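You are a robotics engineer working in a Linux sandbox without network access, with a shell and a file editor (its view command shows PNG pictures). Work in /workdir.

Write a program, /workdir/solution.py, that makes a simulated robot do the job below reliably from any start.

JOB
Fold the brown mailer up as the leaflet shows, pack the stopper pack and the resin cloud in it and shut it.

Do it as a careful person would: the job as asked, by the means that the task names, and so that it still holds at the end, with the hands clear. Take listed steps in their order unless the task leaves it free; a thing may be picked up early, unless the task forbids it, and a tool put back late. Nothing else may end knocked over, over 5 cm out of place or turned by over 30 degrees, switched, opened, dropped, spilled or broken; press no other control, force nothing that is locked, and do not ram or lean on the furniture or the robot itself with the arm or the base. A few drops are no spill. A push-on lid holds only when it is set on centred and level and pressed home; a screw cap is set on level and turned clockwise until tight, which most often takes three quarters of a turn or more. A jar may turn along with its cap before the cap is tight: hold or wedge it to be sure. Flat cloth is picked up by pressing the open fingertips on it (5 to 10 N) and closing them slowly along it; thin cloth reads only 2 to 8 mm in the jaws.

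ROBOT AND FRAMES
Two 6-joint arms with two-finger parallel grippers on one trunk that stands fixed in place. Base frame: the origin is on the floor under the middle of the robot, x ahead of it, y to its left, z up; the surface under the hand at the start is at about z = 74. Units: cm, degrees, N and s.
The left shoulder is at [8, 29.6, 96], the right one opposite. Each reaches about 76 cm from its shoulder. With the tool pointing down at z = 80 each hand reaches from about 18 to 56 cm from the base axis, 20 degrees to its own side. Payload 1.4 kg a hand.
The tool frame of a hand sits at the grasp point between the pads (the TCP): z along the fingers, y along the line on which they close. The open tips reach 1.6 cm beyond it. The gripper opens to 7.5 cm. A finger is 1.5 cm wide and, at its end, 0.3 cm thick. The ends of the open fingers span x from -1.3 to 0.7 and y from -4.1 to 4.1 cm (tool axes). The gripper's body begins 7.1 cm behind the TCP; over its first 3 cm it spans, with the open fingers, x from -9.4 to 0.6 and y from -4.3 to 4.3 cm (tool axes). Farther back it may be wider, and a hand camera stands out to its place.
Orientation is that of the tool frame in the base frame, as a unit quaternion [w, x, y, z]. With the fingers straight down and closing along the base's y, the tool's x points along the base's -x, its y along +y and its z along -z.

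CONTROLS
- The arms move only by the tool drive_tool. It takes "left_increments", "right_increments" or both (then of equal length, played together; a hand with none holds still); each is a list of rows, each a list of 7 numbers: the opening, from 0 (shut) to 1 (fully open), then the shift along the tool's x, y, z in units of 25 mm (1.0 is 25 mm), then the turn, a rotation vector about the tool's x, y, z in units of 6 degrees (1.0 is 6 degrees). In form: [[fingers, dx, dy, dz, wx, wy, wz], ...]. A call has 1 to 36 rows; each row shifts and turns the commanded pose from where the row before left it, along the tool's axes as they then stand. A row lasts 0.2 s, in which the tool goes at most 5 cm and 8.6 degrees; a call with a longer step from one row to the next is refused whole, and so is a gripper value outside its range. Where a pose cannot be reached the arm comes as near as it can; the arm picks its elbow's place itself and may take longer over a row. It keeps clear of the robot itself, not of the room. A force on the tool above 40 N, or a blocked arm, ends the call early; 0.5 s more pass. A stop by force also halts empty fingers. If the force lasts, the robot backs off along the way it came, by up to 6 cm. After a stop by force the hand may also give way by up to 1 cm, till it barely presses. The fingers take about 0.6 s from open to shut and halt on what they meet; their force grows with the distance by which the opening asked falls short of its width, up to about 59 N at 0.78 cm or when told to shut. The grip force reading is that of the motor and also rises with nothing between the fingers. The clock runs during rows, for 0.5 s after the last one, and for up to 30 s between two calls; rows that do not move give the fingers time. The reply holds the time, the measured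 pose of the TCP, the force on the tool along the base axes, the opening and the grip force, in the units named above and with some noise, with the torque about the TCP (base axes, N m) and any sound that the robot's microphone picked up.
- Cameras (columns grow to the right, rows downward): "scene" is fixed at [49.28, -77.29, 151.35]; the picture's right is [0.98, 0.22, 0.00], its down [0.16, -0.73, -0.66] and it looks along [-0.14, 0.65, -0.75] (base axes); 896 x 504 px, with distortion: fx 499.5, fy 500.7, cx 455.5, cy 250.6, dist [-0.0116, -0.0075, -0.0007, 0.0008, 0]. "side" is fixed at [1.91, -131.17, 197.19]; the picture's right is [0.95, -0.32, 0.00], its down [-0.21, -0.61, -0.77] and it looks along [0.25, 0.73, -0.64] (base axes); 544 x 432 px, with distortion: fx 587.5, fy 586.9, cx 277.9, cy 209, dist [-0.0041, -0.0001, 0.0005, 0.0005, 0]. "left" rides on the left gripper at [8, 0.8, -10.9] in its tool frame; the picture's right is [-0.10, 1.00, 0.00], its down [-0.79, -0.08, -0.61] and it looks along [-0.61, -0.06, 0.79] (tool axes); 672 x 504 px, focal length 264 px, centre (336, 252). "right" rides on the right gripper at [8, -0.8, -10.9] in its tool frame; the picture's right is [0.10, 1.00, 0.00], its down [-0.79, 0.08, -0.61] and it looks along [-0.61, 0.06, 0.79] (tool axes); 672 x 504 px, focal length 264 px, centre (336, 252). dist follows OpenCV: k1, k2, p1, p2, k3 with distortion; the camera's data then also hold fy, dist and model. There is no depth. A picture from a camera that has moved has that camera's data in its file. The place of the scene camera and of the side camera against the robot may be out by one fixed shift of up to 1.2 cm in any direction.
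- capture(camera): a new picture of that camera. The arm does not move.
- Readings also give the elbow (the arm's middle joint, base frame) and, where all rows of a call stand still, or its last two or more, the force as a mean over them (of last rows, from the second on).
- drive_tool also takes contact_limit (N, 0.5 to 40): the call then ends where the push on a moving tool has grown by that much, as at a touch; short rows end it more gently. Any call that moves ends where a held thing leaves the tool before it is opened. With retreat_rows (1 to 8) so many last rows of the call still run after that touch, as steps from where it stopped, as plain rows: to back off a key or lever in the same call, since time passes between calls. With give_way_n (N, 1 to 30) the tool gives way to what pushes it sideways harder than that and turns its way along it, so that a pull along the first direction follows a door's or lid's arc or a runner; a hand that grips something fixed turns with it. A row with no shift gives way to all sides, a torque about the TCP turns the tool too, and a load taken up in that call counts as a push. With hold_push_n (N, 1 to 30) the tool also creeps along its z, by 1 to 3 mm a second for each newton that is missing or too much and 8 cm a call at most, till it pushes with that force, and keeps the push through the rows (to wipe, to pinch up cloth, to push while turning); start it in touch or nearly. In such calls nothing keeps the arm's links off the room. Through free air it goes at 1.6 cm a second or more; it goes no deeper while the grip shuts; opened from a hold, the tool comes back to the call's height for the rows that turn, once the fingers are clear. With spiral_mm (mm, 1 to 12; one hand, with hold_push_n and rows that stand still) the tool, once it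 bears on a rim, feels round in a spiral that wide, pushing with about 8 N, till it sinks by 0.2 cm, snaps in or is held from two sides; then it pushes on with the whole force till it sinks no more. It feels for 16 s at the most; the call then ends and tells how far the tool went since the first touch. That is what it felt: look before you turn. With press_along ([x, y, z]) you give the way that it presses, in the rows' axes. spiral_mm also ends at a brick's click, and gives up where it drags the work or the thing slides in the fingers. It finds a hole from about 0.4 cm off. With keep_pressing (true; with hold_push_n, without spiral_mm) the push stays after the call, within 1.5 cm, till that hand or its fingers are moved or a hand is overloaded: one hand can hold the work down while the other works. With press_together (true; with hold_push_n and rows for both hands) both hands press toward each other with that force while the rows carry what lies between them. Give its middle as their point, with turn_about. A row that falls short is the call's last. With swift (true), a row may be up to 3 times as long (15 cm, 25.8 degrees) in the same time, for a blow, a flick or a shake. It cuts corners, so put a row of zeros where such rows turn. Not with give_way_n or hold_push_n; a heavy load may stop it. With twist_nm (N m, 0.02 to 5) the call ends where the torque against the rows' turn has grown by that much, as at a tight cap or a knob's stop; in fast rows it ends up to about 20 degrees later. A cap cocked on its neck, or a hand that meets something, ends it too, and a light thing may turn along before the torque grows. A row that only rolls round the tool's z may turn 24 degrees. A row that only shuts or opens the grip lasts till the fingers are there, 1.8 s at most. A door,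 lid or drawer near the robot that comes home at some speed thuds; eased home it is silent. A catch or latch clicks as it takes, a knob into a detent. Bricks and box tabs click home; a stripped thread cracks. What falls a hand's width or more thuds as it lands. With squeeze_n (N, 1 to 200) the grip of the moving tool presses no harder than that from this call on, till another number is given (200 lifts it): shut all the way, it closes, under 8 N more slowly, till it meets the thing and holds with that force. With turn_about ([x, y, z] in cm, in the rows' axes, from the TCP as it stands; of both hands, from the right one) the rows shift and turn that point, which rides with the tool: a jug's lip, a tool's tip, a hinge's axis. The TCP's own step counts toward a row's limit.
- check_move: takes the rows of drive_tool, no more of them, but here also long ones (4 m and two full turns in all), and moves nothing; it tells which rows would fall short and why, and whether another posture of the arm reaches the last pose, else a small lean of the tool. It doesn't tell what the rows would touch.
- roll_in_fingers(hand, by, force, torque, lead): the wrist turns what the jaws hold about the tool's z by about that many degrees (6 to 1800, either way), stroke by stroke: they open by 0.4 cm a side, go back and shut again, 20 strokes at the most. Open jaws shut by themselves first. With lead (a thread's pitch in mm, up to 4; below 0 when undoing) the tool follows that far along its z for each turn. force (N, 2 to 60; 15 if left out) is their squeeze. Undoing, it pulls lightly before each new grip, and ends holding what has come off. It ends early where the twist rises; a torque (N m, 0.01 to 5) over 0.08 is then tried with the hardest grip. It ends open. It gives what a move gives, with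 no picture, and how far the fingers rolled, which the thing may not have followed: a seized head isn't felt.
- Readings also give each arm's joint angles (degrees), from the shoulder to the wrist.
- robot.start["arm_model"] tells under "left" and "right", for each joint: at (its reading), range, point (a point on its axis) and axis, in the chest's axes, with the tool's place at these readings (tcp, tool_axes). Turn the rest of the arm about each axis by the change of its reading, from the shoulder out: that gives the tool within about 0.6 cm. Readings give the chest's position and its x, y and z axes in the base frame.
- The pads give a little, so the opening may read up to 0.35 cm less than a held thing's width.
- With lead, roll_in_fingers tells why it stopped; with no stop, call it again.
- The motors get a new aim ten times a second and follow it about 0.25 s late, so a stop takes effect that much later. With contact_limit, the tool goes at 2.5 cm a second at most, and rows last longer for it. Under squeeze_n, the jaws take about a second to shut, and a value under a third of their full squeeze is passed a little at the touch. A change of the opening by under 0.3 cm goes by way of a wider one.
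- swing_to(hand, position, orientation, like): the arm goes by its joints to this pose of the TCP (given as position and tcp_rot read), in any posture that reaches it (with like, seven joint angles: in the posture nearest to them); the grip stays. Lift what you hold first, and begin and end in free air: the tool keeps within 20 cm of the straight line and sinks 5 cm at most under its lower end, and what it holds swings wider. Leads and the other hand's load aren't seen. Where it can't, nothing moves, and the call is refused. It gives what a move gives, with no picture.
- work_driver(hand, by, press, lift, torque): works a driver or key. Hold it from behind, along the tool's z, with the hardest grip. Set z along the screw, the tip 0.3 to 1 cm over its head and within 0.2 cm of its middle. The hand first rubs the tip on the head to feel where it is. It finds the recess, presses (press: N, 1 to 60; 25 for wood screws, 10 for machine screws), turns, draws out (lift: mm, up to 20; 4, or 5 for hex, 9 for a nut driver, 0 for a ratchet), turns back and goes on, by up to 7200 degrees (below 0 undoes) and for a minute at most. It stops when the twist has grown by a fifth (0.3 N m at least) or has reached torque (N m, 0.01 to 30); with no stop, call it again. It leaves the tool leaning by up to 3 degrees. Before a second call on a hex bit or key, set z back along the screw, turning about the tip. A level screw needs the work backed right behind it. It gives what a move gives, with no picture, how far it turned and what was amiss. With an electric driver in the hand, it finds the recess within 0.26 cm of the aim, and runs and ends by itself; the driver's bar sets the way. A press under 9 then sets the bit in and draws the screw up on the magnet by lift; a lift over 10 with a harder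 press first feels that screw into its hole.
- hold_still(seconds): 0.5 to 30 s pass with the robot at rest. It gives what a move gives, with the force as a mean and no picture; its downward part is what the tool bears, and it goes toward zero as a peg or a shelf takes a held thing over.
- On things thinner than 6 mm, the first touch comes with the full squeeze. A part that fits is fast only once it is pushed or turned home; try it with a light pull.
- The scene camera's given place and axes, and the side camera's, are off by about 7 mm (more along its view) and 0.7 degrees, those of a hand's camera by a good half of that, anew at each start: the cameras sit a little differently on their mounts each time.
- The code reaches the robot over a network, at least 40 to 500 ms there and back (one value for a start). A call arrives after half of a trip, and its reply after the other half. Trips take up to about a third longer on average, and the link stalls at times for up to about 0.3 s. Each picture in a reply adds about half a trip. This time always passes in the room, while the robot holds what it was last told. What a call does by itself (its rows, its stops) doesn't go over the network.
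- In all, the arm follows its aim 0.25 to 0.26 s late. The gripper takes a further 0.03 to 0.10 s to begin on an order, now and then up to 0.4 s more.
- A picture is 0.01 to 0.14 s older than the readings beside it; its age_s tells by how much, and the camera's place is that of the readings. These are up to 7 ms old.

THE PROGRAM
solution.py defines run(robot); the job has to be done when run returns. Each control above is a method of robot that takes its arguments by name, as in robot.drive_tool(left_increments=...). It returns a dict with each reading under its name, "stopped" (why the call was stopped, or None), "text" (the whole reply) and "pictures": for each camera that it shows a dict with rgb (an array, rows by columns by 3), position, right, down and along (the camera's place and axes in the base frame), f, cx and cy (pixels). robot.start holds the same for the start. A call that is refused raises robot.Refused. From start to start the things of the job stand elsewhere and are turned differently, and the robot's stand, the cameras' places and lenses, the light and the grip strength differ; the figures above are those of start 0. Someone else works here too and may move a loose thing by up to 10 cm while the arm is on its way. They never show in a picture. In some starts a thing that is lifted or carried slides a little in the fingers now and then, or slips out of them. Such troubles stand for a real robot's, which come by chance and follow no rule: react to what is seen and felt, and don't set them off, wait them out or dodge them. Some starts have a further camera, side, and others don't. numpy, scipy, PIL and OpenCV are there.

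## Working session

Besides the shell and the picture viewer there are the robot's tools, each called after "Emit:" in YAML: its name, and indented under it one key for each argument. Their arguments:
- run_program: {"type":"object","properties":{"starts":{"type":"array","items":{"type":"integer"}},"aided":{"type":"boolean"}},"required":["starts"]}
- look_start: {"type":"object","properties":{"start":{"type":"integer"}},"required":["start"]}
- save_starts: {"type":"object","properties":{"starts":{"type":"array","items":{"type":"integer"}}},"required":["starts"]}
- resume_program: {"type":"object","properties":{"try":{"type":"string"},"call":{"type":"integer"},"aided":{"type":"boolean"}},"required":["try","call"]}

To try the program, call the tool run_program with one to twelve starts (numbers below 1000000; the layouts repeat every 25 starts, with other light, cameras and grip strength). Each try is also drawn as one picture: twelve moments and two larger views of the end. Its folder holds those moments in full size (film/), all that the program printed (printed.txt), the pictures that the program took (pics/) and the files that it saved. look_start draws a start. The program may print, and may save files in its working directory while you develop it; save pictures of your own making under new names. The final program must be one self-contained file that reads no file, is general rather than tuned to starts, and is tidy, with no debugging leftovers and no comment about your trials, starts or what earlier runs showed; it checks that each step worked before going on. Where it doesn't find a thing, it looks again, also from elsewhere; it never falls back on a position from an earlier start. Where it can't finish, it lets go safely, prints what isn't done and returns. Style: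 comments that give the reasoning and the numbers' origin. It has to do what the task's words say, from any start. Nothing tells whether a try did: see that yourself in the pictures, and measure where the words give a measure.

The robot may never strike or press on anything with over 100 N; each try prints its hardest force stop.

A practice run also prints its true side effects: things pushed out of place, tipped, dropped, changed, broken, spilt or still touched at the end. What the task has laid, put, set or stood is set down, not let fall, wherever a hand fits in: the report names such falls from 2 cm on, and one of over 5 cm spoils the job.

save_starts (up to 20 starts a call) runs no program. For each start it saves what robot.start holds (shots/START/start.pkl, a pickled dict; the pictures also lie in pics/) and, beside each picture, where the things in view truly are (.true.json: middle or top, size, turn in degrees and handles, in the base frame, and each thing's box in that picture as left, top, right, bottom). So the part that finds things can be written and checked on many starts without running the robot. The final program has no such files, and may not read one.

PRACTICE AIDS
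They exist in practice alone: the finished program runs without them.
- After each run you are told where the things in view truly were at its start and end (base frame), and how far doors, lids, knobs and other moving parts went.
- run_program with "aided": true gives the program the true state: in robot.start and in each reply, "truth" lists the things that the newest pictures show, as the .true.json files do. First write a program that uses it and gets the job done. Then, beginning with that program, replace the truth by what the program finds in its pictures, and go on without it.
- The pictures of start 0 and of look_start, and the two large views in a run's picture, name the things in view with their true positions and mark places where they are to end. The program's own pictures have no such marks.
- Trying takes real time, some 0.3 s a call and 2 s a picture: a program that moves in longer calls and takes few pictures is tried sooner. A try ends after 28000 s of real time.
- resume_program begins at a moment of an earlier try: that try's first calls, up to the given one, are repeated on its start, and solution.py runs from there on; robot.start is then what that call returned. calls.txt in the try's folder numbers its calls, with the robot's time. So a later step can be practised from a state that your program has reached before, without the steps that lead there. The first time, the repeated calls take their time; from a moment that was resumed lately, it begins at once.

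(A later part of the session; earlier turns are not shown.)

```bash
cd /workdir && cat src/j_items.py src/i_bench.py
```

```text
PAD = vec(0, 0, 0.8)  # the middle of the pads' contact with a low item
PACKING_TILT = 35  # passes over the front wall with the gripper's body still clear of the lid
PACKING_GRIPS = (35, 29, 41, 23)  # an item taken at another tilt goes in slanting by the difference
ALL_GRIPS = PACKING_GRIPS + (12, 0, 48, -12)
CARRY_HEIGHT = 3.5  # clears the other item


def item_grip(name, end, tilt):
    """The tool's pose in an item's frame: closing across it, leaning toward one of its ends."""
    return tip_at((0, 0, ITEMS[name][2] - 0.6), rz(end) @ ry(-tilt) @ DOWN, PAD)


def way_in(start, side, slant):
    """An item's poses on its way from a point to one side of the box (box frame).

    It stays low until it is in front of the wings, is rolled a little so that the outer finger clears
    the side wall, and is at last put against the back wall, which leaves the tuck flap its room."""
    u, z = 3.3 * side, BOARD + 0.4 + 4 * abs(sind(slant))
    near = (np.copysign(19, start[0]), -3) if abs(start[0]) > 13 or start[1] > 0 else start[:2]
    points = [(*near, CARRY_HEIGHT + 0.5), (*near, z + 8.5), (u, -0.6, z + 8.5), (u, 0.1, z + 6.8), (u, 0.3, z + 1), (u, 1.2, z)]
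    return [pose(p, ry(-11 * side) @ rz(90) @ ry(slant)) for p in points]


class Packer:
    """Handles the two items."""

    def __init__(self, bench):
        self.bench, self.rig, self.est = bench, bench.rig, bench.est
        self.free_slots = [-1, 1]

    def reach(self, hand, T):
        """The margin at a pose and on the way in to it."""
        return min(self.bench.room({hand: T @ pose(-back * UP)}) for back in (0, 9))

    def glance(self, hand, name):
        """Look at an item from close by; True if it is where it was taken to be."""
        was = self.bench.items[name]
        found = spot_item(self.rig.view(self.rig.picture(hand)), name)
        trace_item(name, found)  # DEBUG
        if found is None:
            self.rig.move({hand: pose(5 * UP) @ self.rig.aim(hand)})
            self.bench.find_item(name)
            return False
        turn = wrap(2 * (yaw_of(found[0]) - yaw_of(was))) / 2
        self.bench.items[name] = flat_pose(*found[0][:2, 3], yaw_of(was) + turn)
        return np.linalg.norm(found[0][:3, 3] - was[:3, 3]) < 1.2 and abs(turn) < 10

    def places(self, name, zone):
        """Places for an item clear of a zone (points) and all else, the near and roomy ones first."""
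        bench, table = self.bench, self.bench.table
        busy = np.vstack([zone, bench.item_points(name)])[:, :2]
        places = block(range(12, 68, 2), range(-46, 62, 2), (TABLE_Z,))
        apart = np.linalg.norm(places[:, None, :2] - busy, axis=2).min(1)
        safe = np.minimum(table.to_any[table.index(places)] - 4, 2 * table.depth(places) - 8)
        merit = np.min([apart - 5, safe, 0 * apart + 5], 0) - 0.12 * np.linalg.norm(places - bench.items[name][:3, 3], axis=1)
        return places[safe > 0][np.argsort(-merit[safe > 0])]

    def draw_near(self, name, zone):
        """With a fingertip, pull an item that no grip reaches toward a place where one does."""
        bench = self.bench

        def at(hand, shift, z):
            return bench.fingertip(hand, bench.items[name][:3, 3] + shift + (ITEMS[name][2] + z) * UP)

        start = bench.items[name][:3, 3]
        hand = max(HANDS, key=lambda h: bench.room({h: at(h, 0, 0)}) - np.linalg.norm(start - ARM_BASE[h]))
        places = sorted(self.places(name, zone)[:300], key=lambda p: np.linalg.norm(p - start))
        goal = next((p for p in places if bench.room({hand: at(hand, p - start, 0)}) > 6
                     and self.best_grip(name, ALL_GRIPS, pose(p - start) @ bench.items[name])[0] > 12), None)
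        if goal is None:
            raise Failed(f"the {name} lies out of reach")
        bench.park(OTHER[hand])
        bench.travel(hand, at(hand, 0, 3) @ pose(-9 * UP))
        if self.glance(hand, name):
            shift = unit(goal - start) * min(np.linalg.norm(goal - start) + 2, 14)
            top = bench.items[name][:3, 3] + ITEMS[name][2] * UP
            self.attempt(hand, lambda h: bench.drag({h: [top + s * shift for s in np.linspace(0, 1, 4)]}, 6))
            bench.items[name] = pose(shift) @ bench.items[name]

    def holds(self, hand, name):
        return abs(self.rig.opening(hand) - ITEMS[name][1] + 0.2) < 0.8

    def transfer(self, hand, name, grip, way):
        """Take an item and carry it by way of some poses, setting it down at the last. False if it did not get there."""
        bench, rig = self.bench, self.rig
        bench.park(OTHER[hand])
        bench.travel(hand, pose(2 * UP) @ bench.items[name] @ grip @ pose(-8 * UP))
        if not self.glance(hand, name):
            return False
        taken = bench.items[name] @ grip
        rig.move({hand: taken @ pose(-3 * UP)}, 2)
        rig.move({hand: taken}, 0.8)
        rig.move({hand: (None, 0)}, settle=4, squeeze_n=20)
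        for T in [pose(CARRY_HEIGHT * UP) @ bench.items[name]] + way:
            if self.holds(hand, name):
                length = np.linalg.norm(pose_change(rig.aim(hand), T @ grip)[:3])
                rig.move({hand: T @ grip}, np.clip(length / 5, 0.5, 2.5))
        arrived = self.holds(hand, name)
        rig.move({hand: (None, max(rig.opening(hand), ITEMS[name][1]) + 0.8)}, settle=2, squeeze_n=200)
        rig.move({hand: pose(9 * UP) @ rig.aim(hand)}, 1.5)
        if arrived:
            bench.items[name] = way[-1]
        return arrived

    def set_aside(self, name, zone):
        """Put an item clear of a zone (points), where it can later be taken for packing."""
        bench = self.bench
        for _ in range(7):
            margin, hand, end, tilt = self.best_grip(name, ALL_GRIPS)
            log("grip", name, round(margin), hand, end, tilt)  # DEBUG
            if margin < 5:
                self.draw_near(name, zone)
                continue
            grip = item_grip(name, end, tilt)
            goals = (flat_pose(*p[:2], atan2d(*(p - ARM_BASE[hand])[1::-1]) - end + turn)
                     for p in self.places(name, zone) for turn in (0, -35, 35, -70, 70))
            goal = next((T for T in goals if self.reach(hand, T @ grip) > 8
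                         and self.reach(hand, T @ item_grip(name, end, PACKING_GRIPS[1])) > 8), None)
            if goal is not None: log("grip to", goal[:2, 3], np.linalg.norm((zone - goal[:3, 3])[:, :2], axis=1).min().round(1))  # DEBUG
            if goal is not None and self.attempt(hand, self.transfer, name, grip, [pose(CARRY_HEIGHT * UP) @ goal, goal]):
                self.rig.move({hand: (goal @ grip @ pose(-10 * UP), FULL_GAP)})
                self.glance(hand, name)
                if np.linalg.norm(bench.items[name][:3, 3] - goal[:3, 3]) < 3:
                    return bench.park(hand)
        raise Failed(f"the {name} could not be moved")

    def best_grip(self, name, tilts, item=None):
        """Margin, hand, end and tilt of the grip with most room; earlier tilts win when there is enough."""
        item = self.bench.items[name] if item is None else item
        hands = sorted(HANDS, key=lambda h: np.linalg.norm(item[:3, 3] - ARM_BASE[h]))
        grips = [(hand, end, tilt) for hand in hands for tilt in tilts for end in (0, 180)]
        grip, margin = first_good(grips, lambda g: self.reach(g[0], item @ item_grip(name, *g[1:])), 14)
        return margin, *grip

    def attempt(self, hand, action, *arguments):
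        """What an action returns; if a move of it ends early, the hand draws back."""
        try:
            return action(hand, *arguments)
        except Failed as why:
            log("   failed:", why)  # DEBUG
            self.rig.back_off(hand)
            return False

    def clear_away(self):
        """Move the items off the blank and out of where it and the hands will sweep."""
        bench = self.bench
        items, bench.items = bench.items, {}
        stations = [self.est.box()]
        hand, spot = bench.best_hand(prise_work, stations[0])
        stations += [spot, bench.best_spot(front_work(hand), spot).pose]
        stations += [bench.best_hand(back_work, stations[-1])[1]]
        stations += [bench.best_spot(together(hand, SIDE_WORK, front_grip()), stations[-1]).pose for hand in HANDS]
        bench.items = items
        blank = surface_points({})[::2]
        zone = np.vstack([apply(between(A, B, s), blank) for A, B in zip(stations, stations[1:4]) for s in (0, 0.3, 0.6, 1)]
                         + [apply(B, block(range(-28, 29, 4), (-6, 0, 6), (0,))) for B in stations[4:]])
        for name in ITEMS:
            in_the_way = np.linalg.norm((zone - items[name][:3, 3])[:, :2], axis=1).min() < 6
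            if in_the_way or self.best_grip(name, PACKING_GRIPS)[0] < 7:
                self.set_aside(name, zone)

    def in_box(self, hand, name):
        """Look into the box: most of the item has to show on its floor."""
        rig = self.rig
        self.bench.travel(hand, Stop(vec(2, -2.5, 17), forward(PACKING_TILT)).pose(hand, self.est.box()))
        self.bench.inspect(hand, 0.8)
        view = rig.view(rig.picture(hand))
        floor = block(np.arange(-7.5, 7.6, 0.25), np.arange(-4.5, 4.9, 0.25), (2,))
        area = sample(view.coloured(name).astype(np.float32), view.pic.project(apply(self.est.box(), floor))).sum() / 16
        log("in box", name, area)  # DEBUG
        return area > 8

    def pack(self, name):
        bench = self.bench
        for _ in range(7):
            margin, hand, end, tilt = self.best_grip(name, PACKING_GRIPS)
            log("grip", name, round(margin), hand, end, tilt)  # DEBUG
            if margin < 4:
                self.set_aside(name, apply(self.est.box(), block(range(-18, 19, 3), range(-12, 31, 3), (0,))))
                continue
            bench.park(OTHER[hand])
            if not self.in_box(hand, name):
                side = max(self.free_slots, key=lambda s: s * SIDE[hand])
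                B = self.est.box()
                way = way_in(apply(inv(B), bench.items[name][:3, 3]), side, tilt - PACKING_TILT)
                self.attempt(hand, self.transfer, name, item_grip(name, end, tilt), [B @ T @ pose(R=rz(-end)) for T in way])
                if not self.in_box(hand, name):
                    continue
                self.free_slots.remove(side)
            del bench.items[name]
            return bench.park(hand)
        raise Failed(f"the {name} could not be put in")


DOWN = facing(-UP, (-1, 0, 0))
PARK = {h: pose((24, -28 * SIDE[h], 97), ry(-10) @ DOWN) for h in HANDS}
SPOTS = block(range(34, 54, 2), range(-16, 28, 2), range(-150, -29, 5))  # where the mailer may be worked on
AMPLE = 18  # degrees of room in the joints beyond which more is no better


class Spot(NamedTuple):
    """A pose for the mailer, the margin of some work there, that less the cost of the way, and the margin now."""

    pose: np.ndarray
    margin: float
    merit: float
    present: float


class Bench:
    """Knows where things are on the table and where the arms have room to work."""

    def __init__(self, rig):
        self.rig, self.est = rig, rig.est
        self.table = None
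        self.items = {}

    def parked(self, hand):
        return np.abs(pose_change(self.rig.where(hand), PARK[hand])).max() < 4

    def park(self, *hands):
        for hand in hands or HANDS:
            if not self.parked(hand):
                self.travel(hand, PARK[hand])

    def leeway(self, hand, T, gap, things):
        """How near an arm comes to the table, to points on it, to anything tall and to the robot itself."""
        pieces, local = gripper_pieces(gap), apply(inv(T), things)
        pts, radii = spheres(arm_capsules(hand, T)[2:])
        return min(*(np.linalg.norm(local - np.clip(local, P.min(0), P.max(0)), axis=1).min() for P in pieces),
                   apply(T, np.vstack(pieces))[:, 2].min() - TABLE_Z,
                   (np.min([np.linalg.norm(pts[:, None] - things, axis=2).min(1), pts[:, 2] - TABLE_Z,
                            self.table.to_tall[self.table.index(pts)] + 1], 0) - radii).min(),
                   self_clearance({hand: T, OTHER[hand]: self.rig.where(OTHER[hand])}))

    def route(self, hand, goal, gap):
        """A way through free air: straight in the joints, with the ends backed out and raised as needed."""
        def exits(T):
            raised = [pose(z * UP) @ T @ pose(-back * UP) for back, z in ((4, 2), (0, 7), (5, 12), (3, 22))]
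            return [joints_for(hand, P)[0] for P in [T] + [within_reach(hand, P, 6) for P in raised]]

        things = np.vstack([apply(self.est.box(), surface_points(self.est.angles())), self.item_points()])
        starts, ends, best = exits(self.rig.aim(hand)), exits(goal), (np.inf, None)
        for i, k in sorted(np.ndindex(len(starts), len(ends)), key=sum):
            corners, path, cost = [starts[0], starts[i], ends[k], ends[0]], [], 0.3 * (i + k)
            for leg, (a, b) in enumerate(zip(corners, corners[1:])):
                # About 3 cm apart: a degree moves the tips by 0.8 cm in the first joints, 0.1 in the last.
                n = int(np.ceil(np.abs((b - a) * (0.8, 0.8, 0.7, 0.4, 0.3, 0.2)).max() / 3))
                for s in np.linspace(0, 1, n + 1)[1:]:
                    if cost < best[0]:
                        path.append((arm_chain(hand, a + s * (b - a))[0], np.interp(leg + s, (1, 2), (self.rig.gap[hand], gap))))
                        cost += max(0, 2.5 - self.leeway(hand, *path[-1], things)) ** 3
            best = min(best, (cost, path), key=lambda option: option[0])
        if best[0] > 12: log("   route", hand, round(best[0]), len(best[1]))  # DEBUG
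        return best[1] + [(goal, gap)]

    def travel(self, hand, goal, gap=FULL_GAP):
        """Take an empty hand to a pose in free air, or as near as it reaches."""
        goals = (within_reach(hand, pose(z * UP) @ goal, 4) for z in (0, 1.5, 3, 5, 8))
        goal = first_good(goals, lambda T: self_clearance({hand: T}), 1)[0]
        try:
            self.rig.move({hand: self.route(hand, goal, gap)}, 4.5, 8.4, squeeze_n=200)
        except Failed:
            self.rig.back_off(hand)
            self.rig.move({hand: self.route(hand, goal, gap)}, 3, 8.4, squeeze_n=200)
        self.rig.regain(hand)

    def look_around(self, height=107):
        """Pictures from all cameras, the hands looking ahead, outward and down in turn."""
        pictures = []
        for x, y, z, turn, tilt in ((31, 19, height, -8, 28), (26, 24, 98, 45, 15), (24, 28, 97, 0, 10)):
            self.rig.move({h: (pose((x, -y * s, z), rz(-turn * s) @ ry(-tilt) @ DOWN), FULL_GAP)
                           for h, s in SIDE.items()}, 4, 8)
            pictures += [self.rig.picture(camera) for camera in ("scene", *HANDS)]
        return pictures

    def survey(self):
        """Find the blank, learn the arms' and cameras' errors from it, then find the items and map the table."""
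        rig = self.rig
        rig.move({h: (PARK[h], FULL_GAP) for h in HANDS}, 4, 8)
        pictures = [Picture("scene", rig.robot.start["pictures"]["scene"], rig.robot.start)]
        for height in (107, 101, 96):
            pictures += self.look_around(height)
            rig.tints = {c: table_tint([p for p in pictures if p.camera == c]) for c in ("scene", *HANDS)}
            views = [rig.view(p) for p in pictures]
            everywhere = block(range(22, 66, 4), range(-30, 52, 4), range(-180, 180, 15))
            self.est.assume_box(search_mailer(views, {}, everywhere), 2, 4)
            if any([self.est.see(rig.view(p)) for p in pictures[-3:-2] + pictures[-8:-6]]):
                break
        else:
            raise Failed("the mailer was not found")
        for hand in HANDS:
            pictures += self.calibrate(hand)
        views = [rig.view(p) for p in pictures]
        for name in ITEMS:
            self.find_item(name, views)
        self.table = Table(views, np.vstack([apply(self.est.box(), surface_points({})), self.item_points()]))
        trace_survey(self, pictures)  # DEBUG

    def calibrate(self, hand):
        """Look at the blank from close by with the wrist turned every way."""
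        s, pictures = SIDE[hand], []
        for offset, tilt, sway, roll in (((0, 6, 14), 25, 0, 0), ((-6, 10, 8), 10, 15, 70), ((6, 4, 8), 35, -20, -60),
                                         ((0, 12, 8), 15, -10, -30), ((0, 0, 7), 40, 10, 30)):
            p = self.est.box()[:3, 3] + vec(*offset) * (1, -s, 1)
            way = rz(atan2d(*(p - ARM_BASE[hand])[1::-1]))
            for nearer in range(0, 21, 2):
                T = tip_at(p - 0.7 * nearer * way[:, 0], way @ ry(-tilt - nearer) @ rx(s * sway) @ rz(s * roll) @ DOWN)
                if self.room({hand: T, OTHER[hand]: PARK[OTHER[hand]]}) > 10:
                    self.rig.move({hand: T}, 4, 8)
                    pictures.append(self.rig.picture(hand))
                    if not self.est.see(self.rig.view(pictures[-1])):
                        self.relocate(hand)
                    break
        self.rig.move({hand: PARK[hand]}, 4, 8)
        return pictures

    def find_item(self, name, views=None):
        """Take the item's place from the views that agree best; look round again while none shows it."""
        for height in (107, 101, 96, None):
            found = [f for f in (spot_item(view, name) for view in views or []) if f]
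            if found:
                middle = np.median([T[:3, 3] for T, _ in found], 0)
                self.items[name] = min(found, key=lambda f: np.linalg.norm(f[0][:3, 3] - middle) + 5 * f[1])[0]
                return
            if height:
                self.park()
                views = [self.rig.view(p) for p in self.look_around(height)]
        raise Failed(f"the {name} was not found")

    def item_points(self, but=None):
        outline = block((-3.7, -1.2, 1.2, 3.7), (-2, 0, 2), (1.8,))
        return np.vstack([vec(0, 0, 0)] + [apply(T, outline) for name, T in self.items.items() if name != but])

    def relocate(self, camera, tries=None):
        """Find the mailer anew, up to 12 cm from where it was."""
        rig, B = self.rig, self.est.box()
        pictures = {c: rig.picture(c) for c in ("scene", *HANDS)}
        near = block(range(-12, 13, 3), range(-12, 13, 3), range(-45, 46, 15)) + (B[0, 3], B[1, 3], yaw_of(B))
        self.est.assume_box(search_mailer([rig.view(p) for p in pictures.values()], self.est.angles(), near), 1.5, 6)
        for name, angle in self.est.angles().items():
            self.est.loosen(name, 0.07 * abs(angle))
        tell("relocate")  # DEBUG
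        if not any([self.est.see(rig.view(pictures[c]), tries=tries) for c in ("scene", camera)]):
            raise Failed("the mailer does not look as expected")

    def inspect(self, camera, moved=0.4, **creases):
        """Measure the mailer's place, and the given creases starting from each of their likely angles."""
        self.est.loosen("box", (moved, moved, 0, 0, 0, 4 * moved))
        for name, angle in self.est.angles().items():
            # A raised wall stays wherever it is left, within some 8 degrees.
            self.est.loosen(name, 0.4 + 0.035 * abs(angle) * (name in ("front", "back", "lid")))
        for name, angles in creases.items():
            self.est.assume(name, angles[0], 6)
        tries = [dict(zip(creases, angles)) for angles in zip(*creases.values())]
        G.ask = creases  # DEBUG
        if not self.rig.look(camera, tries=tries):
            self.relocate(camera, tries)
        trace_state(self, creases)  # DEBUG
        return self.est.angles()

    def room(self, poses, enough=-np.inf):
        """The least margin of some poses: degrees in the joints, or four times the cm to anything."""
        least = min(joints_for(h, T)[1] for h, T in poses.items())
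        if least > enough:
            least = min(least, 4 * self_clearance(poses))
        if least > enough and self.table:
            pts, radii = spheres([c for h, T in poses.items() for c in arm_capsules(h, T)[3:] + hand_capsules(T)])
            least = min(least, 4 * (self.table.to_tall[self.table.index(pts)] - radii).min() + 4)
        return least

    def best_spot(self, work, B):
        """Where to move the mailer from pose B for some work."""
        table = self.table
        spots = np.vstack([(B[0, 3], B[1, 3], yaw_of(B)), SPOTS])
        way = spots - spots[0]
        way[:, 2] = wrap(way[:, 2])
        cost = 0.2 * np.linalg.norm(way[:, :2], axis=1) + 0.05 * np.abs(way[:, 2])
        # The floor's middle, and whatever is pressed on, has to be well on the table.
        pressed = [s.p for stops in work for s in stops.values() if s.press] + [(0, 0, 0)]
        limit = np.min([np.full(len(spots), AMPLE), 3 * table.depth(spots) - 9, 4 * table.depth(placed(spots, pressed)).min(1),
                        *(4 * self.elbow_room(spots[0] + s * way) + 9 * (1 - s) for s in (0.4, 0.7, 1))], 0)
        merits = np.full(len(spots), -np.inf)
        for i in [0, *np.argsort(cost - limit)]:
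            enough, least = merits.max() + cost[i], limit[i]
            for stops in work:
                if least > enough:
                    least = min(least, self.room({h: s.pose(h, flat_pose(*spots[i])) for h, s in stops.items()}, enough))
            merits[i] = least - cost[i] if least > enough else merits[i]
        best = merits.argmax()
        log("spot", spots[0].round(), "->", spots[best].round(), round(merits[best] + cost[best]), round(merits[0]))  # DEBUG
        return Spot(flat_pose(*spots[best]), merits[best] + cost[best], merits[best], merits[0])

    def better_spot(self, work, enough):
        """The best spot for some work, or None if the mailer may as well stay."""
        spot = self.best_spot(work, self.est.box())
        return spot.pose if spot.present < min(enough, spot.margin - 3) else None

    def best_hand(self, work_of, B):
        """The hand that has more room for some work, and the mailer's pose for it."""
        spots = {hand: self.best_spot(work_of(hand), B) for hand in HANDS}
        hand = max(HANDS, key=lambda h: spots[h].merit)
        return hand, spots[hand].pose

    def elbow_room(self, spots):
        """How far the mailer would be from other things at each spot."""
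        own, table = surface_points(self.est.angles()), self.table
        taken = np.zeros(table.SHAPE, bool)
        taken[table.index(self.item_points())] = True
        return np.minimum(table.to_any + 1, signed_distance(taken) - 0.5)[table.index(placed(spots, own))].min(1)

    def fingertip(self, hand, p, press=0, drag=(0, 0, 0)):
        """A pose, as upright as the reach allows, with the shut tips at p (base frame).

        drag is the way in which they pull what they press on; its friction and the joints' come to 0.8."""
        way = atan2d(*(p - ARM_BASE[hand])[1::-1])
        poses = (tip_at(p, rz(way) @ rx(sway) @ ry(-tilt) @ DOWN, CORNER) for sway in (0, -22, 22) for tilt in range(10, 57, 3))
        T = first_good(poses, lambda T: self.room({hand: T}, 0), 14)[0]
        return pushing(hand, T, press * (0.8 * np.asarray(drag) - UP), CORNER)

    def bear_down(self, poses, force):
        """Go to poses meant to press with a force, and on until it is felt. Returns each hand's further drop."""
        drop = dict.fromkeys(poses, 0.0)
        for _ in range(5):
            self.rig.move({h: pose(-drop[h] * UP) @ T for h, T in poses.items()}, 0.35)
            # The reading is good to some 4 N, and the arm gives about 1 cm under 20 N.
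            lack = {h: force - self.rig.force(h)[2] for h in poses}
            off = [h for h in poses if not -8 < lack[h] < 3]
            if not off:
                break
            for h in off:
                drop[h] += np.clip(lack[h] / 22, -0.4, 0.35)
        return drop

    def drag(self, tracks, press):
        """Press fingertips on something and pull it along their tracks (lists of points)."""
        rig = self.rig
        rig.move({h: (self.fingertip(h, track[0] + UP), 0) for h, track in tracks.items()})
        drop = self.bear_down({h: self.fingertip(h, track[0], press) for h, track in tracks.items()}, press)
        rig.move({h: [self.fingertip(h, b - drop[h] * UP, press, (b - a) / max(np.linalg.norm(b - a), 0.2))
                      for a, b in zip(track, track[1:])] for h, track in tracks.items()}, 1.2, settle=2)
        for _ in range(3):
            # The soft arms have to lead the tips by up to 3 cm before these follow.
            miss = {h: (track[-1] - apply(rig.where(h), CORNER)) * (1, 1, 0) for h, track in tracks.items()}
            if max(map(np.linalg.norm, miss.values())) > 0.6:
                rig.move({h: pose(np.clip(miss[h], -1, 1)) @ rig.aim(h) for h in tracks}, 0.6, settle=1)
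        rig.move({h: [self.fingertip(h, apply(rig.where(h), CORNER) + z * UP) for z in (0, 2, 9)] for h in tracks}, 1.5)

    def handholds(self, stations):
        """Two points of the flat blank, well apart, where the fingertips have most room all along its way."""
        rows = (-8 if self.est.angles()["front"] < 8 else -3.5, 8, 15)
        points = np.vstack([block((-16, -10, -5, 5, 10, 16), (0,), (0.2,)), block((-5, 5), rows, (0.2,))])
        points = [p for p in points if min(self.table.depth(apply(B, p)) for B in stations) > 2]
        options = {h: [(p, [self.fingertip(h, apply(B, p)) for B in stations]) for p in points] for h in HANDS}

        def merit(pair):
            (p, lefts), (q, rights) = pair
            room = min(self.room({"left": L, "right": R}) for L, R in zip(lefts, rights))
            crossed = max(0, *(R[1, 3] - L[1, 3] for L, R in zip(lefts, rights)))
            return min(room, 14) + min(np.linalg.norm(p - q), 17) - crossed - 2 * sum(T[2, 2] for T in lefts + rights)

        best = max(((left, right) for left in options["left"] for right in options["right"]), key=merit)
        return {hand: p for hand, (p, _) in zip(HANDS, best)}

    def slide(self, work, enough):
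        """Shift and turn the flat blank with two fingertips until some work has a margin that is enough."""
        for stroke in range(9):
            goal = self.better_spot(work, enough - stroke / 2)
            if goal is None:
                return
            B = self.est.box()
            share = 1 / max(np.ceil(abs(wrap(yaw_of(goal) - yaw_of(B))) / 50), 1)
            stations = [between(B, goal, s) for s in np.linspace(0, share, 7)]
            holds = self.handholds(stations[::3])
            log("slide", *holds.values())  # DEBUG
            self.park("right")
            for hand in HANDS:
                self.travel(hand, self.fingertip(hand, apply(B, holds[hand]) + 9 * UP), 0)
            self.inspect("right")
            if np.linalg.norm(self.est.box()[:3, 3] - B[:3, 3]) < 1:
                self.drag({h: [apply(T, p) for T in stations] for h, p in holds.items()}, 10)
                self.est.assume_box(stations[-1], 1.2, 6)
                self.inspect("left")
```

```bash
cd /workdir && cat src/h_paths.py src/f_rig.py
```

```text
SIDE = {"left": -1, "right": 1}
OTHER = {"left": "right", "right": "left"}
LETTER = {"left": "L", "right": "R"}
CORNER = vec(0.5, 0, 1.6)  # the corner of the tips that is lowest when the tool leans over its camera


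class Stop(NamedTuple):
    """A waypoint of the right hand in the box frame: the tool's point at p, pressing down (N)."""

    p: np.ndarray
    R: np.ndarray
    gap: float = 0.0
    point: np.ndarray = TIP
    press: float = 0.0

    def shifted(self, *by):
        return self._replace(p=np.add(self.p, by))

    def backed(self, by):
        return self.shifted(*-by * self.R[:, 2])

    def opened(self, gap):
        return self._replace(gap=gap)

    def pressing(self, press):
        return self._replace(press=press)

    def folded(self, panel, **angles):
        """Carried along with a panel as the creases turn by these angles."""
        T = panel_poses(angles)[panel]
        return self._replace(p=apply(T, self.p), R=T[:3, :3] @ self.R)

    def tipped(self, u, by):
        """Carried along as the box is tipped about a line on the table, at u."""
        return self._replace(p=(u, 0, 0) + ry(by) @ (self.p - (u, 0, 0)), R=ry(by) @ self.R)

    def pose(self, hand, box):
        """The pose to command, mirrored for the left hand."""
        s = SIDE[hand]
        T = box @ np.diag((s, 1, 1, 1)) @ tip_at(self.p, self.R, self.point) @ np.diag((1, s, 1, 1))
        return pushing(hand, T, -self.press * UP, self.point * (1, s, 1)) if self.press else T


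def on(panel, u, v, z=0.0, **angles):
    """Where a point of the flat blank gets to when it is folded."""
    return apply(panel_poses(angles)[panel], (u, v, z))


def finger(side, gap):
    """The tip of the finger on one side of the tool's y."""
    return TIP + (0, side * max(gap, BOARD) / 2, 0)


def inward(turn, tilt, roll=0):
    """The tool tilted toward the box, its tail turned and its camera rolled toward the front."""
    return facing(lean(180 - turn, tilt), lean(-turn, 90)) @ rz(roll)


def forward(tilt):
    """The tool tilted toward the lid, closing along the box."""
    return facing(lean(90, tilt), (0, -1, 0))


STAND_OFF = Stop(vec(17, -3, 13), inward(10, 50), FULL_GAP)  # clear of an unfolded wing
EAR_LOOKOUT = Stop(vec(16, 0, 11), inward(0, 45), 2)  # midway, so that no ear is seen edge on
WALL_LOOKOUT = Stop(vec(17, 2, 10), inward(0, 35), 4.5)
HOLD = 30
LID_LOOKOUT = Stop(vec(15, -6, 19), inward(25, 66), FULL_GAP)
HOLD_DOWN = Stop(vec(19.5, -1.5, 0.2), forward(28), 0, CORNER, 12)


class Prise:
    """One fingertip stands inside the front wall's crease, the other catches its edge, and the hand rocks over."""

    WIDTH = 6.25
    LOOKOUT = Stop(vec(8, -6, 8), inward(10, 15), FULL_GAP)

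    def __init__(self, angle=0):
        span, self.height = self.WIDTH * cosd(angle), self.WIDTH * sind(angle)
        self.gap = min(FULL_GAP, span + 1.4)
        self.v = self.gap - span - 5.65
        self.closing = self.gap - span + 0.1  # brings the inner tip just up to the crease
        self.down = self.at(-3.5, 0)

    def at(self, angle, closed, press=0):
        gap = self.gap - closed
        p = vec(6, self.v - 0.5 * closed, 0.25 - 0.3 * sind(max(angle, 0)))
        return Stop(p, rx(-angle) @ inward(0, 0), gap, finger(-1, gap), press)

    def standing(self, share):
        """Pressing on both tips while they close. At a lean of about 2 degrees, which this sweeps
        through, the outer one is on the table and the inner one on the board."""
        s = self.at(-3.5 + 2.3 * share, share * self.closing)
        return Stop(s.p + s.R @ (TIP - s.point), s.R, s.gap, TIP, 17)

    def rocked(self, angle):
        return self.at(angle, self.closing, 21).opened(self.WIDTH - 0.8)


def front_grip(angle=90, gap=0, u=4.8, tilt=40):
    """The jaws on the front wall, the outer finger lying against it, leaving room for the other hand."""
    upright = Stop(vec(u, -5.15 + max(gap - BOARD, 0) / 2, 4.3), inward(0, tilt), gap)
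    return upright.folded("front", front=angle - 90)


def front_bend(angle=90, gap=0):
    """The grip for bending that wall, just beside its thumb notch."""
    return front_grip(angle, gap, 2.4, 20)


def front_scoop(angle, gap):
    """The outer finger under the low front wall; leaning further than for 50 degrees, the wrist meets the robot."""
    return front_bend(50, gap).shifted(*on("front", 0, -11.4, front=angle) - on("front", 0, -11.4, front=50))


def back_grip(angle, gap=0):
    """The jaws on a back ear. Bending the ear a little keeps the wrist off the table and in range."""
    bent = np.interp(angle, (30, 60, 90, 146), (27, 8, 0, -20))
    flat = Stop(vec(10.9, 8.8, BOARD / 2), facing(lean(213, 90), (0, -1, 0)), gap)
    return flat.folded("back_earR", back=angle, back_earR=bent)


def tipping(hand, share):
    """The holder lifts the blank by 4 cm and tips it. Its back sags, which leaves the far ear 5 to 7 cm high."""
    return {hand: back_grip(45 - 15 * share).shifted(0, 0.5 * share, 3.2 * share),
            OTHER[hand]: front_grip(90 - 4 * share).tipped(21.9, 10 * share).shifted(0, 0, 1.1 * share)}


def lid_grip(angle=90, gap=0):
    """The jaws across a wing onto the lid, whose crease is still stiff, so that they hold the back wall."""
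    return Stop(vec(6.8, 15.65, BOARD / 2), facing(lean(210, 90), (0, -1, 0)), gap).folded("lid", back=angle + 1)


def front_push(most, angle, press):
    """Past the most that the wrist turns, the jaws open a little and the upper finger pushes the wall on."""
    R, play = front_bend(most).R, 2.5 * sind(angle - most)  # the wall reaches 2.5 cm in between the fingers
    return Stop(front_bend(angle).p, R, BOARD + play, TIP + (0, np.sign(R[2, 1]) * play / 2, 0), press)


def ear_push(wall, angle):
    """The shut tips behind an ear; low on the back ear, so as to pass under the wing."""
    if wall == "front":
        return Stop(on("front_earR", 11.8, -8.0, -0.45, front=90, front_earR=angle), inward(0, 43))
    p = on("back_earR", 11.9, 6.3, -0.45, back=86, back_earR=angle)
    p[2] = np.interp(angle, (30, 80, 160), (1.7, 1.9, 1.1))
    return Stop(p, inward(np.interp(angle, (0, 150), (20, 38)), 56, 90))


def side_stroke(total, tilt=45, gap=None):
    """The inner fingertip near the inner wall's end, with the side folded this far in all.

    It slides toward that end as the wall comes down, which pulls the narrow top level.
    Without a gap given, the other finger stands just outside the outer wall."""
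    def way(a):
        return vec(cosd(a), 0, sind(a))

    outer, top = min(total, 90), min(total, np.interp(total, (230, 260), (180, 165)))
    end = vec(8.84, -1, BOARD / 2) + 6.3 * way(outer) + 0.67 * way(top) + 6.2 * way(total)
    spare = np.interp(total, (45, 90, 180, 255), (1.6, 2.6, 2.9, 1.4))
    p = end - spare * way(max(total, 45)) + 0.15 * way(max(total, 45) - 90)
    if gap is None:
        gap = min((9.05 - p[0]) / cosd(tilt), FULL_GAP)
    return Stop(p, ry(tilt) @ forward(28), gap, TIP + (0, gap / 2, 0))


SIDE_SCOOP = [side_stroke(9, 45, 0).shifted(*d) for d in ((4.5, 0, 1.5), (3, 0, 0), (-0.3, 0, 0))]
SIDE_ROLL = {a[0]: side_stroke(*a) for a in (
    (25, 45, 0), (35, 45, 0), (45, 45, 0), (55, 45, 0), (67, 45, 3), (78, 45, 6), (90, 45, 7.5), (110, 45, 7.5),
    (130, 45, 7.5), (150, 45), (170, 40), (190, 25), (205, 13), (225, 4), (240, 0), (255, 0))}


def side_pinch(z, roll=0, gap=0):
    """The jaws astride the doubled side wall."""
    return Stop(vec(8.5, -1, z), ry(roll) @ forward(28), gap)


def wing_grip(angle, back=88):
    """The jaws on a wing, which they twist, since a push would fold the lid. Past 60 degrees one finger pushes on."""
    gap = np.interp(angle, (60, 85), (0, 2.6))
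    p = on("wingR", 11.0, 15.9, back=back, wingR=angle)
    return Stop(p, rx(-3) @ inward(min(angle, 60), 60), gap, finger(-1, gap))


def wing_pinch(u, v, gap):
    """One finger behind the lid, the other at (u, v) before the wing."""
    return Stop(vec(u, v, 13), rx(-2) @ inward(0, 58), gap, finger(1, gap))


def tuck_grip(angle, back=89, gap=0, press=0):
    """The jaws on the tuck flap of the upright lid; pressing down keeps the box from tipping."""
    wrist = np.interp(angle, (3, 80, 130), (3, 80, 65))
    return Stop(on("tuck", 0, 24.6, back=back, tuck=angle), rx(wrist) @ inward(0, 42), gap, finger(-1, gap), press)


def lid_fork(lid, tuck, back=90, wider=0, press=3):
    """The jaws astride the lid's front corner, one tip on the tuck flap and the other on the lid."""
    hinge, corner = (on("lid", 0, v, back=back, lid=lid) for v in (11.45, 21.43))
    p = on("tuck", 0, np.interp(tuck, (90, 120), (25.8, 24.9)), back=back, lid=lid, tuck=tuck)
    wrist = rx(np.interp(lid, (8, 64), (0, 48)))
    R, up = wrist @ inward(0, 45), wrist @ UP
    on_lid = corner + (hinge - corner) * np.clip((p - corner) @ up / ((hinge - corner) @ up), 0, 1)
    gap = min((p - on_lid) @ R[:, 1] + 0.4 + wider, FULL_GAP)
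    return Stop(p, R, gap, finger(1, gap), press)


def lid_press(lid, press=3, gap=6):
    """The rear fingertip on the lid, the other one out before the front wall."""
    return Stop(on("lid", 0, 18.8, back=90, lid=lid), rx(12) @ inward(0, 45), gap, finger(-1, gap), press)


def together(hand, stops, other=None):
    """Pairs of waypoints for a working hand and the one that holds the box meanwhile."""
    return [{hand: s, OTHER[hand]: other} if other else {hand: s} for s in stops]


def scoop_work(hand):
    return together(hand, [front_scoop(20, 3).backed(2.8)], HOLD_DOWN)


def prise_work(hand):
    return together(hand, [Prise().at(42, 1.5), Prise().down]) + scoop_work(hand)


def front_work(hand):
    return together(hand, [front_bend(138), front_bend(90)])


def back_work(hand):
    return [{hand: back_grip(132)}, tipping(hand, 1), tipping(hand, 0), {hand: tipping(hand, 1)[hand].backed(5.5)}]


EAR_WORK = [ear_push(wall, a) for wall in ("back", "front") for a in (-28, 150)]
SIDE_WORK = SIDE_SCOOP[:2] + [SIDE_ROLL[a] for a in (45, 90, 150, 190, 255)]
WING_WORK = [wing_grip(0).backed(6), wing_grip(60), wing_grip(130), wing_pinch(14, 2.7, 6), wing_pinch(4.4, 5, 1)]


def lid_work(hand):
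    return together(hand, [tuck_grip(80, press=9), tuck_grip(0, 85).shifted(0, 0, 4.5), lid_fork(66, 120),
                           lid_press(92), LID_LOOKOUT])


class Failed(Exception):
    """A step could not be done."""


FULL_GAP = 7.5


def facing(z, x):
    """Tool orientation with the fingers along z and the camera's side toward x."""
    z = unit(z)
    x = unit(np.asarray(x, float) - z * np.dot(x, z))
    return np.array([x, np.cross(z, x), z]).T


def lean(azimuth, tilt):
    """The direction that is tilted from straight down toward an azimuth."""
    return vec(sind(tilt) * cosd(azimuth), sind(tilt) * sind(azimuth), -cosd(tilt))


def tip_at(p, R, point=TIP):
    """Tool pose that puts a point of the tool (by default the middle of the tips) at p."""
    return pose(np.asarray(p, float) - R @ np.asarray(point, float), R)


class Rig:
    """The robot with its errors taken out: poses given to it and got from it are true ones."""

    def __init__(self, robot):
        self.robot = robot
        self.reply = robot.start
        self.est = Estimate()
        self.command = {h: tool_pose(self.reply, h) for h in HANDS}
        self.gap = {h: min(self.reply[h + "_finger_gap"], FULL_GAP) for h in HANDS}
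        self.shifts = {h: [] for h in HANDS}
        self.tints = {}
        self.adrift = set()  # hands whose command the robot has reset to a pose not known exactly

    def where(self, hand):
        return self.est.true_pose(hand, tool_pose(self.reply, hand))

    def aim(self, hand):
        return self.est.true_pose(hand, self.command[hand])

    def opening(self, hand):
        return self.reply[hand + "_finger_gap"]

    def force(self, hand):
        return np.array(self.reply[hand + "_force"], float)

    def move(self, paths, step=2.5, turn=7.0, settle=0, **options):
        """Lead hands through waypoints, each a pose or (pose, gap), step cm a row at most.

        The n-th waypoints of both hands are reached together."""
        paths = {h: p if isinstance(p, list) else [p] for h, p in paths.items()}
        rows = {h: [(self.command[h], self.gap[h])] for h in paths}
        for i in range(max(map(len, paths.values()))):
            legs, n = {}, 1
            for h, path in paths.items():
                A, a = B, b = rows[h][-1]
                if i < len(path):
                    B, b = path[i] if isinstance(path[i], tuple) else (path[i], None)
                    B = A if B is None else within_reach(h, self.est.read_pose(h, B), 1)
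                    b = a if b is None else b
                legs[h] = (A, a, B, b)
                d = pose_change(A, B)
                n = max(n, np.linalg.norm(d[:3]) / step, np.linalg.norm(d[3:]) / turn, abs(b - a) / (2 * step))
            n = int(np.ceil(n - 1e-6))
            for h, (A, a, B, b) in legs.items():
                rows[h] += [(between(A, B, k / n), a + (b - a) * k / n) for k in range(1, n + 1)]
        rows = {h: r[1:] + r[-1:] * settle for h, r in rows.items()}
        trace_plan(self, rows)  # DEBUG
        done, total = 0, len(next(iter(rows.values())))
        while done < total:
            calls, before = {}, (dict(self.command), dict(self.gap))
            for h in rows:
                calls[h + "_increments"] = []
                for T, gap in rows[h][done:done + 36]:
                    D = inv(self.command[h]) @ T
                    shift, turn = D[:3, 3], rotvec(D[:3, :3])
                    # After a stop the first step can be longer than a row may be.
                    share = 1 / max(1, np.linalg.norm(shift) / 4.9, np.linalg.norm(turn) / 8.5)
                    self.command[h], self.gap[h] = between(self.command[h], T, share), gap
                    row = (np.clip(gap / FULL_GAP, 0, 1), *share * shift / 2.5, *share * turn / 6)
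                    calls[h + "_increments"].append([float(v) for v in row])
            try:
                self.reply = self.robot.drive_tool(**calls, **options)
            except self.robot.Refused as why:
                self.command, self.gap = before
                raise Failed(f"a move was refused: {why}") from None
            trace_move(self, rows)  # DEBUG
            text = self.reply["text"]
            if not self.reply["stopped"] and "out of reach" not in text:
                done += 36
                continue
            # The robot then takes up its command from where the hand has got to.
            last = re.search(r"row (\d+)", text)
            done = min(done + (int(last[1]) if last else 36), total)
            for h in rows:
                self.command[h], self.gap[h] = rows[h][done - 1]
            for h in HANDS:
                if self.reply["stopped"] or h + " hand" in text:
                    self.command[h] = tool_pose(self.reply, h)
                    self.adrift.add(h)
            # Card that gives way between the fingers is taken for a lost load; that is no reason to stop.
            if "left the tool" not in text:
                raise Failed("a move ended early: " + str(self.reply["stopped"] or "out of reach"))

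    def back_off(self, hand):
        """Stop pushing, let go, and draw the fingers out the way they point."""
        T = self.where(hand)
        out = T @ pose(-5 * UP)
        with suppress(Failed):  # as far as it goes will do
            self.move({hand: [T, (None, max(self.opening(hand) + 1, 3)), pose(UP) @ out, pose(6 * UP) @ out]},
                      1.5, squeeze_n=200)

    def regain(self, hand):
        """In free air a hand rests within 3 mm of its command, which is thus known again."""
        if hand in self.adrift:
            self.adrift.remove(hand)
            meant, self.command[hand] = self.aim(hand), tool_pose(self.reply, hand)
            self.move({hand: meant})

    def wait(self, seconds):
        for part in np.diff(np.linspace(0, seconds, int(np.ceil(seconds / 30)) + 1)):
            self.reply = self.robot.hold_still(seconds=float(part))

    def picture(self, camera):
        """A new picture, which keeps its camera's name and the robot's readings."""
        pic = Picture(camera, self.robot.capture(camera=camera)["pictures"][camera], self.reply)
        if camera in HANDS and self.opening(camera) > 7 and len(self.shifts[camera]) < 7:
            shift = mount_shift(pic, camera, self.opening(camera))
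            if shift is not None:
                self.shifts[camera].append(shift)
                self.est.mount[camera] = pose(np.median(self.shifts[camera], 0)) @ CAMERA_MOUNT[camera]
        return pic

    def view(self, pic):
        """A picture with its camera's best known pose, and blanked out where the arms were."""
        pieces = [(block(*zip(*PLATE)), 1.0)]
        ball = np.vstack([np.eye(3), -np.eye(3), block((-1, 1), (-1, 1), (-1, 1)) / 3 ** 0.5]) * 1.1
        for h in HANDS:
            T = self.est.true_pose(h, tool_pose(pic.readings, h))
            margin = 0.1 if h == pic.camera else 0.4
            pieces += [(apply(T, P), margin) for P in gripper_pieces(pic.readings[h + "_finger_gap"])]
            links = [(ARM_BASE[h] - 5 * UP, ARM_BASE[h], 4.5)] + arm_capsules(h, T)[:3 if h == pic.camera else None]
            pieces += [(np.vstack([a + r * ball, b + r * ball]), 0.3) for a, b, r in links]
            if h == pic.camera:
                pic.T = T @ self.est.mount[h]
        if pic.camera not in HANDS:
            pic.T = nudged(pic.read, self.est.x[self.est.at[pic.camera]])
        return View(pic, self.tints[pic.camera], pieces)

    def look(self, camera, **options):
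        return self.est.see(self.view(self.picture(camera)), **options)
```

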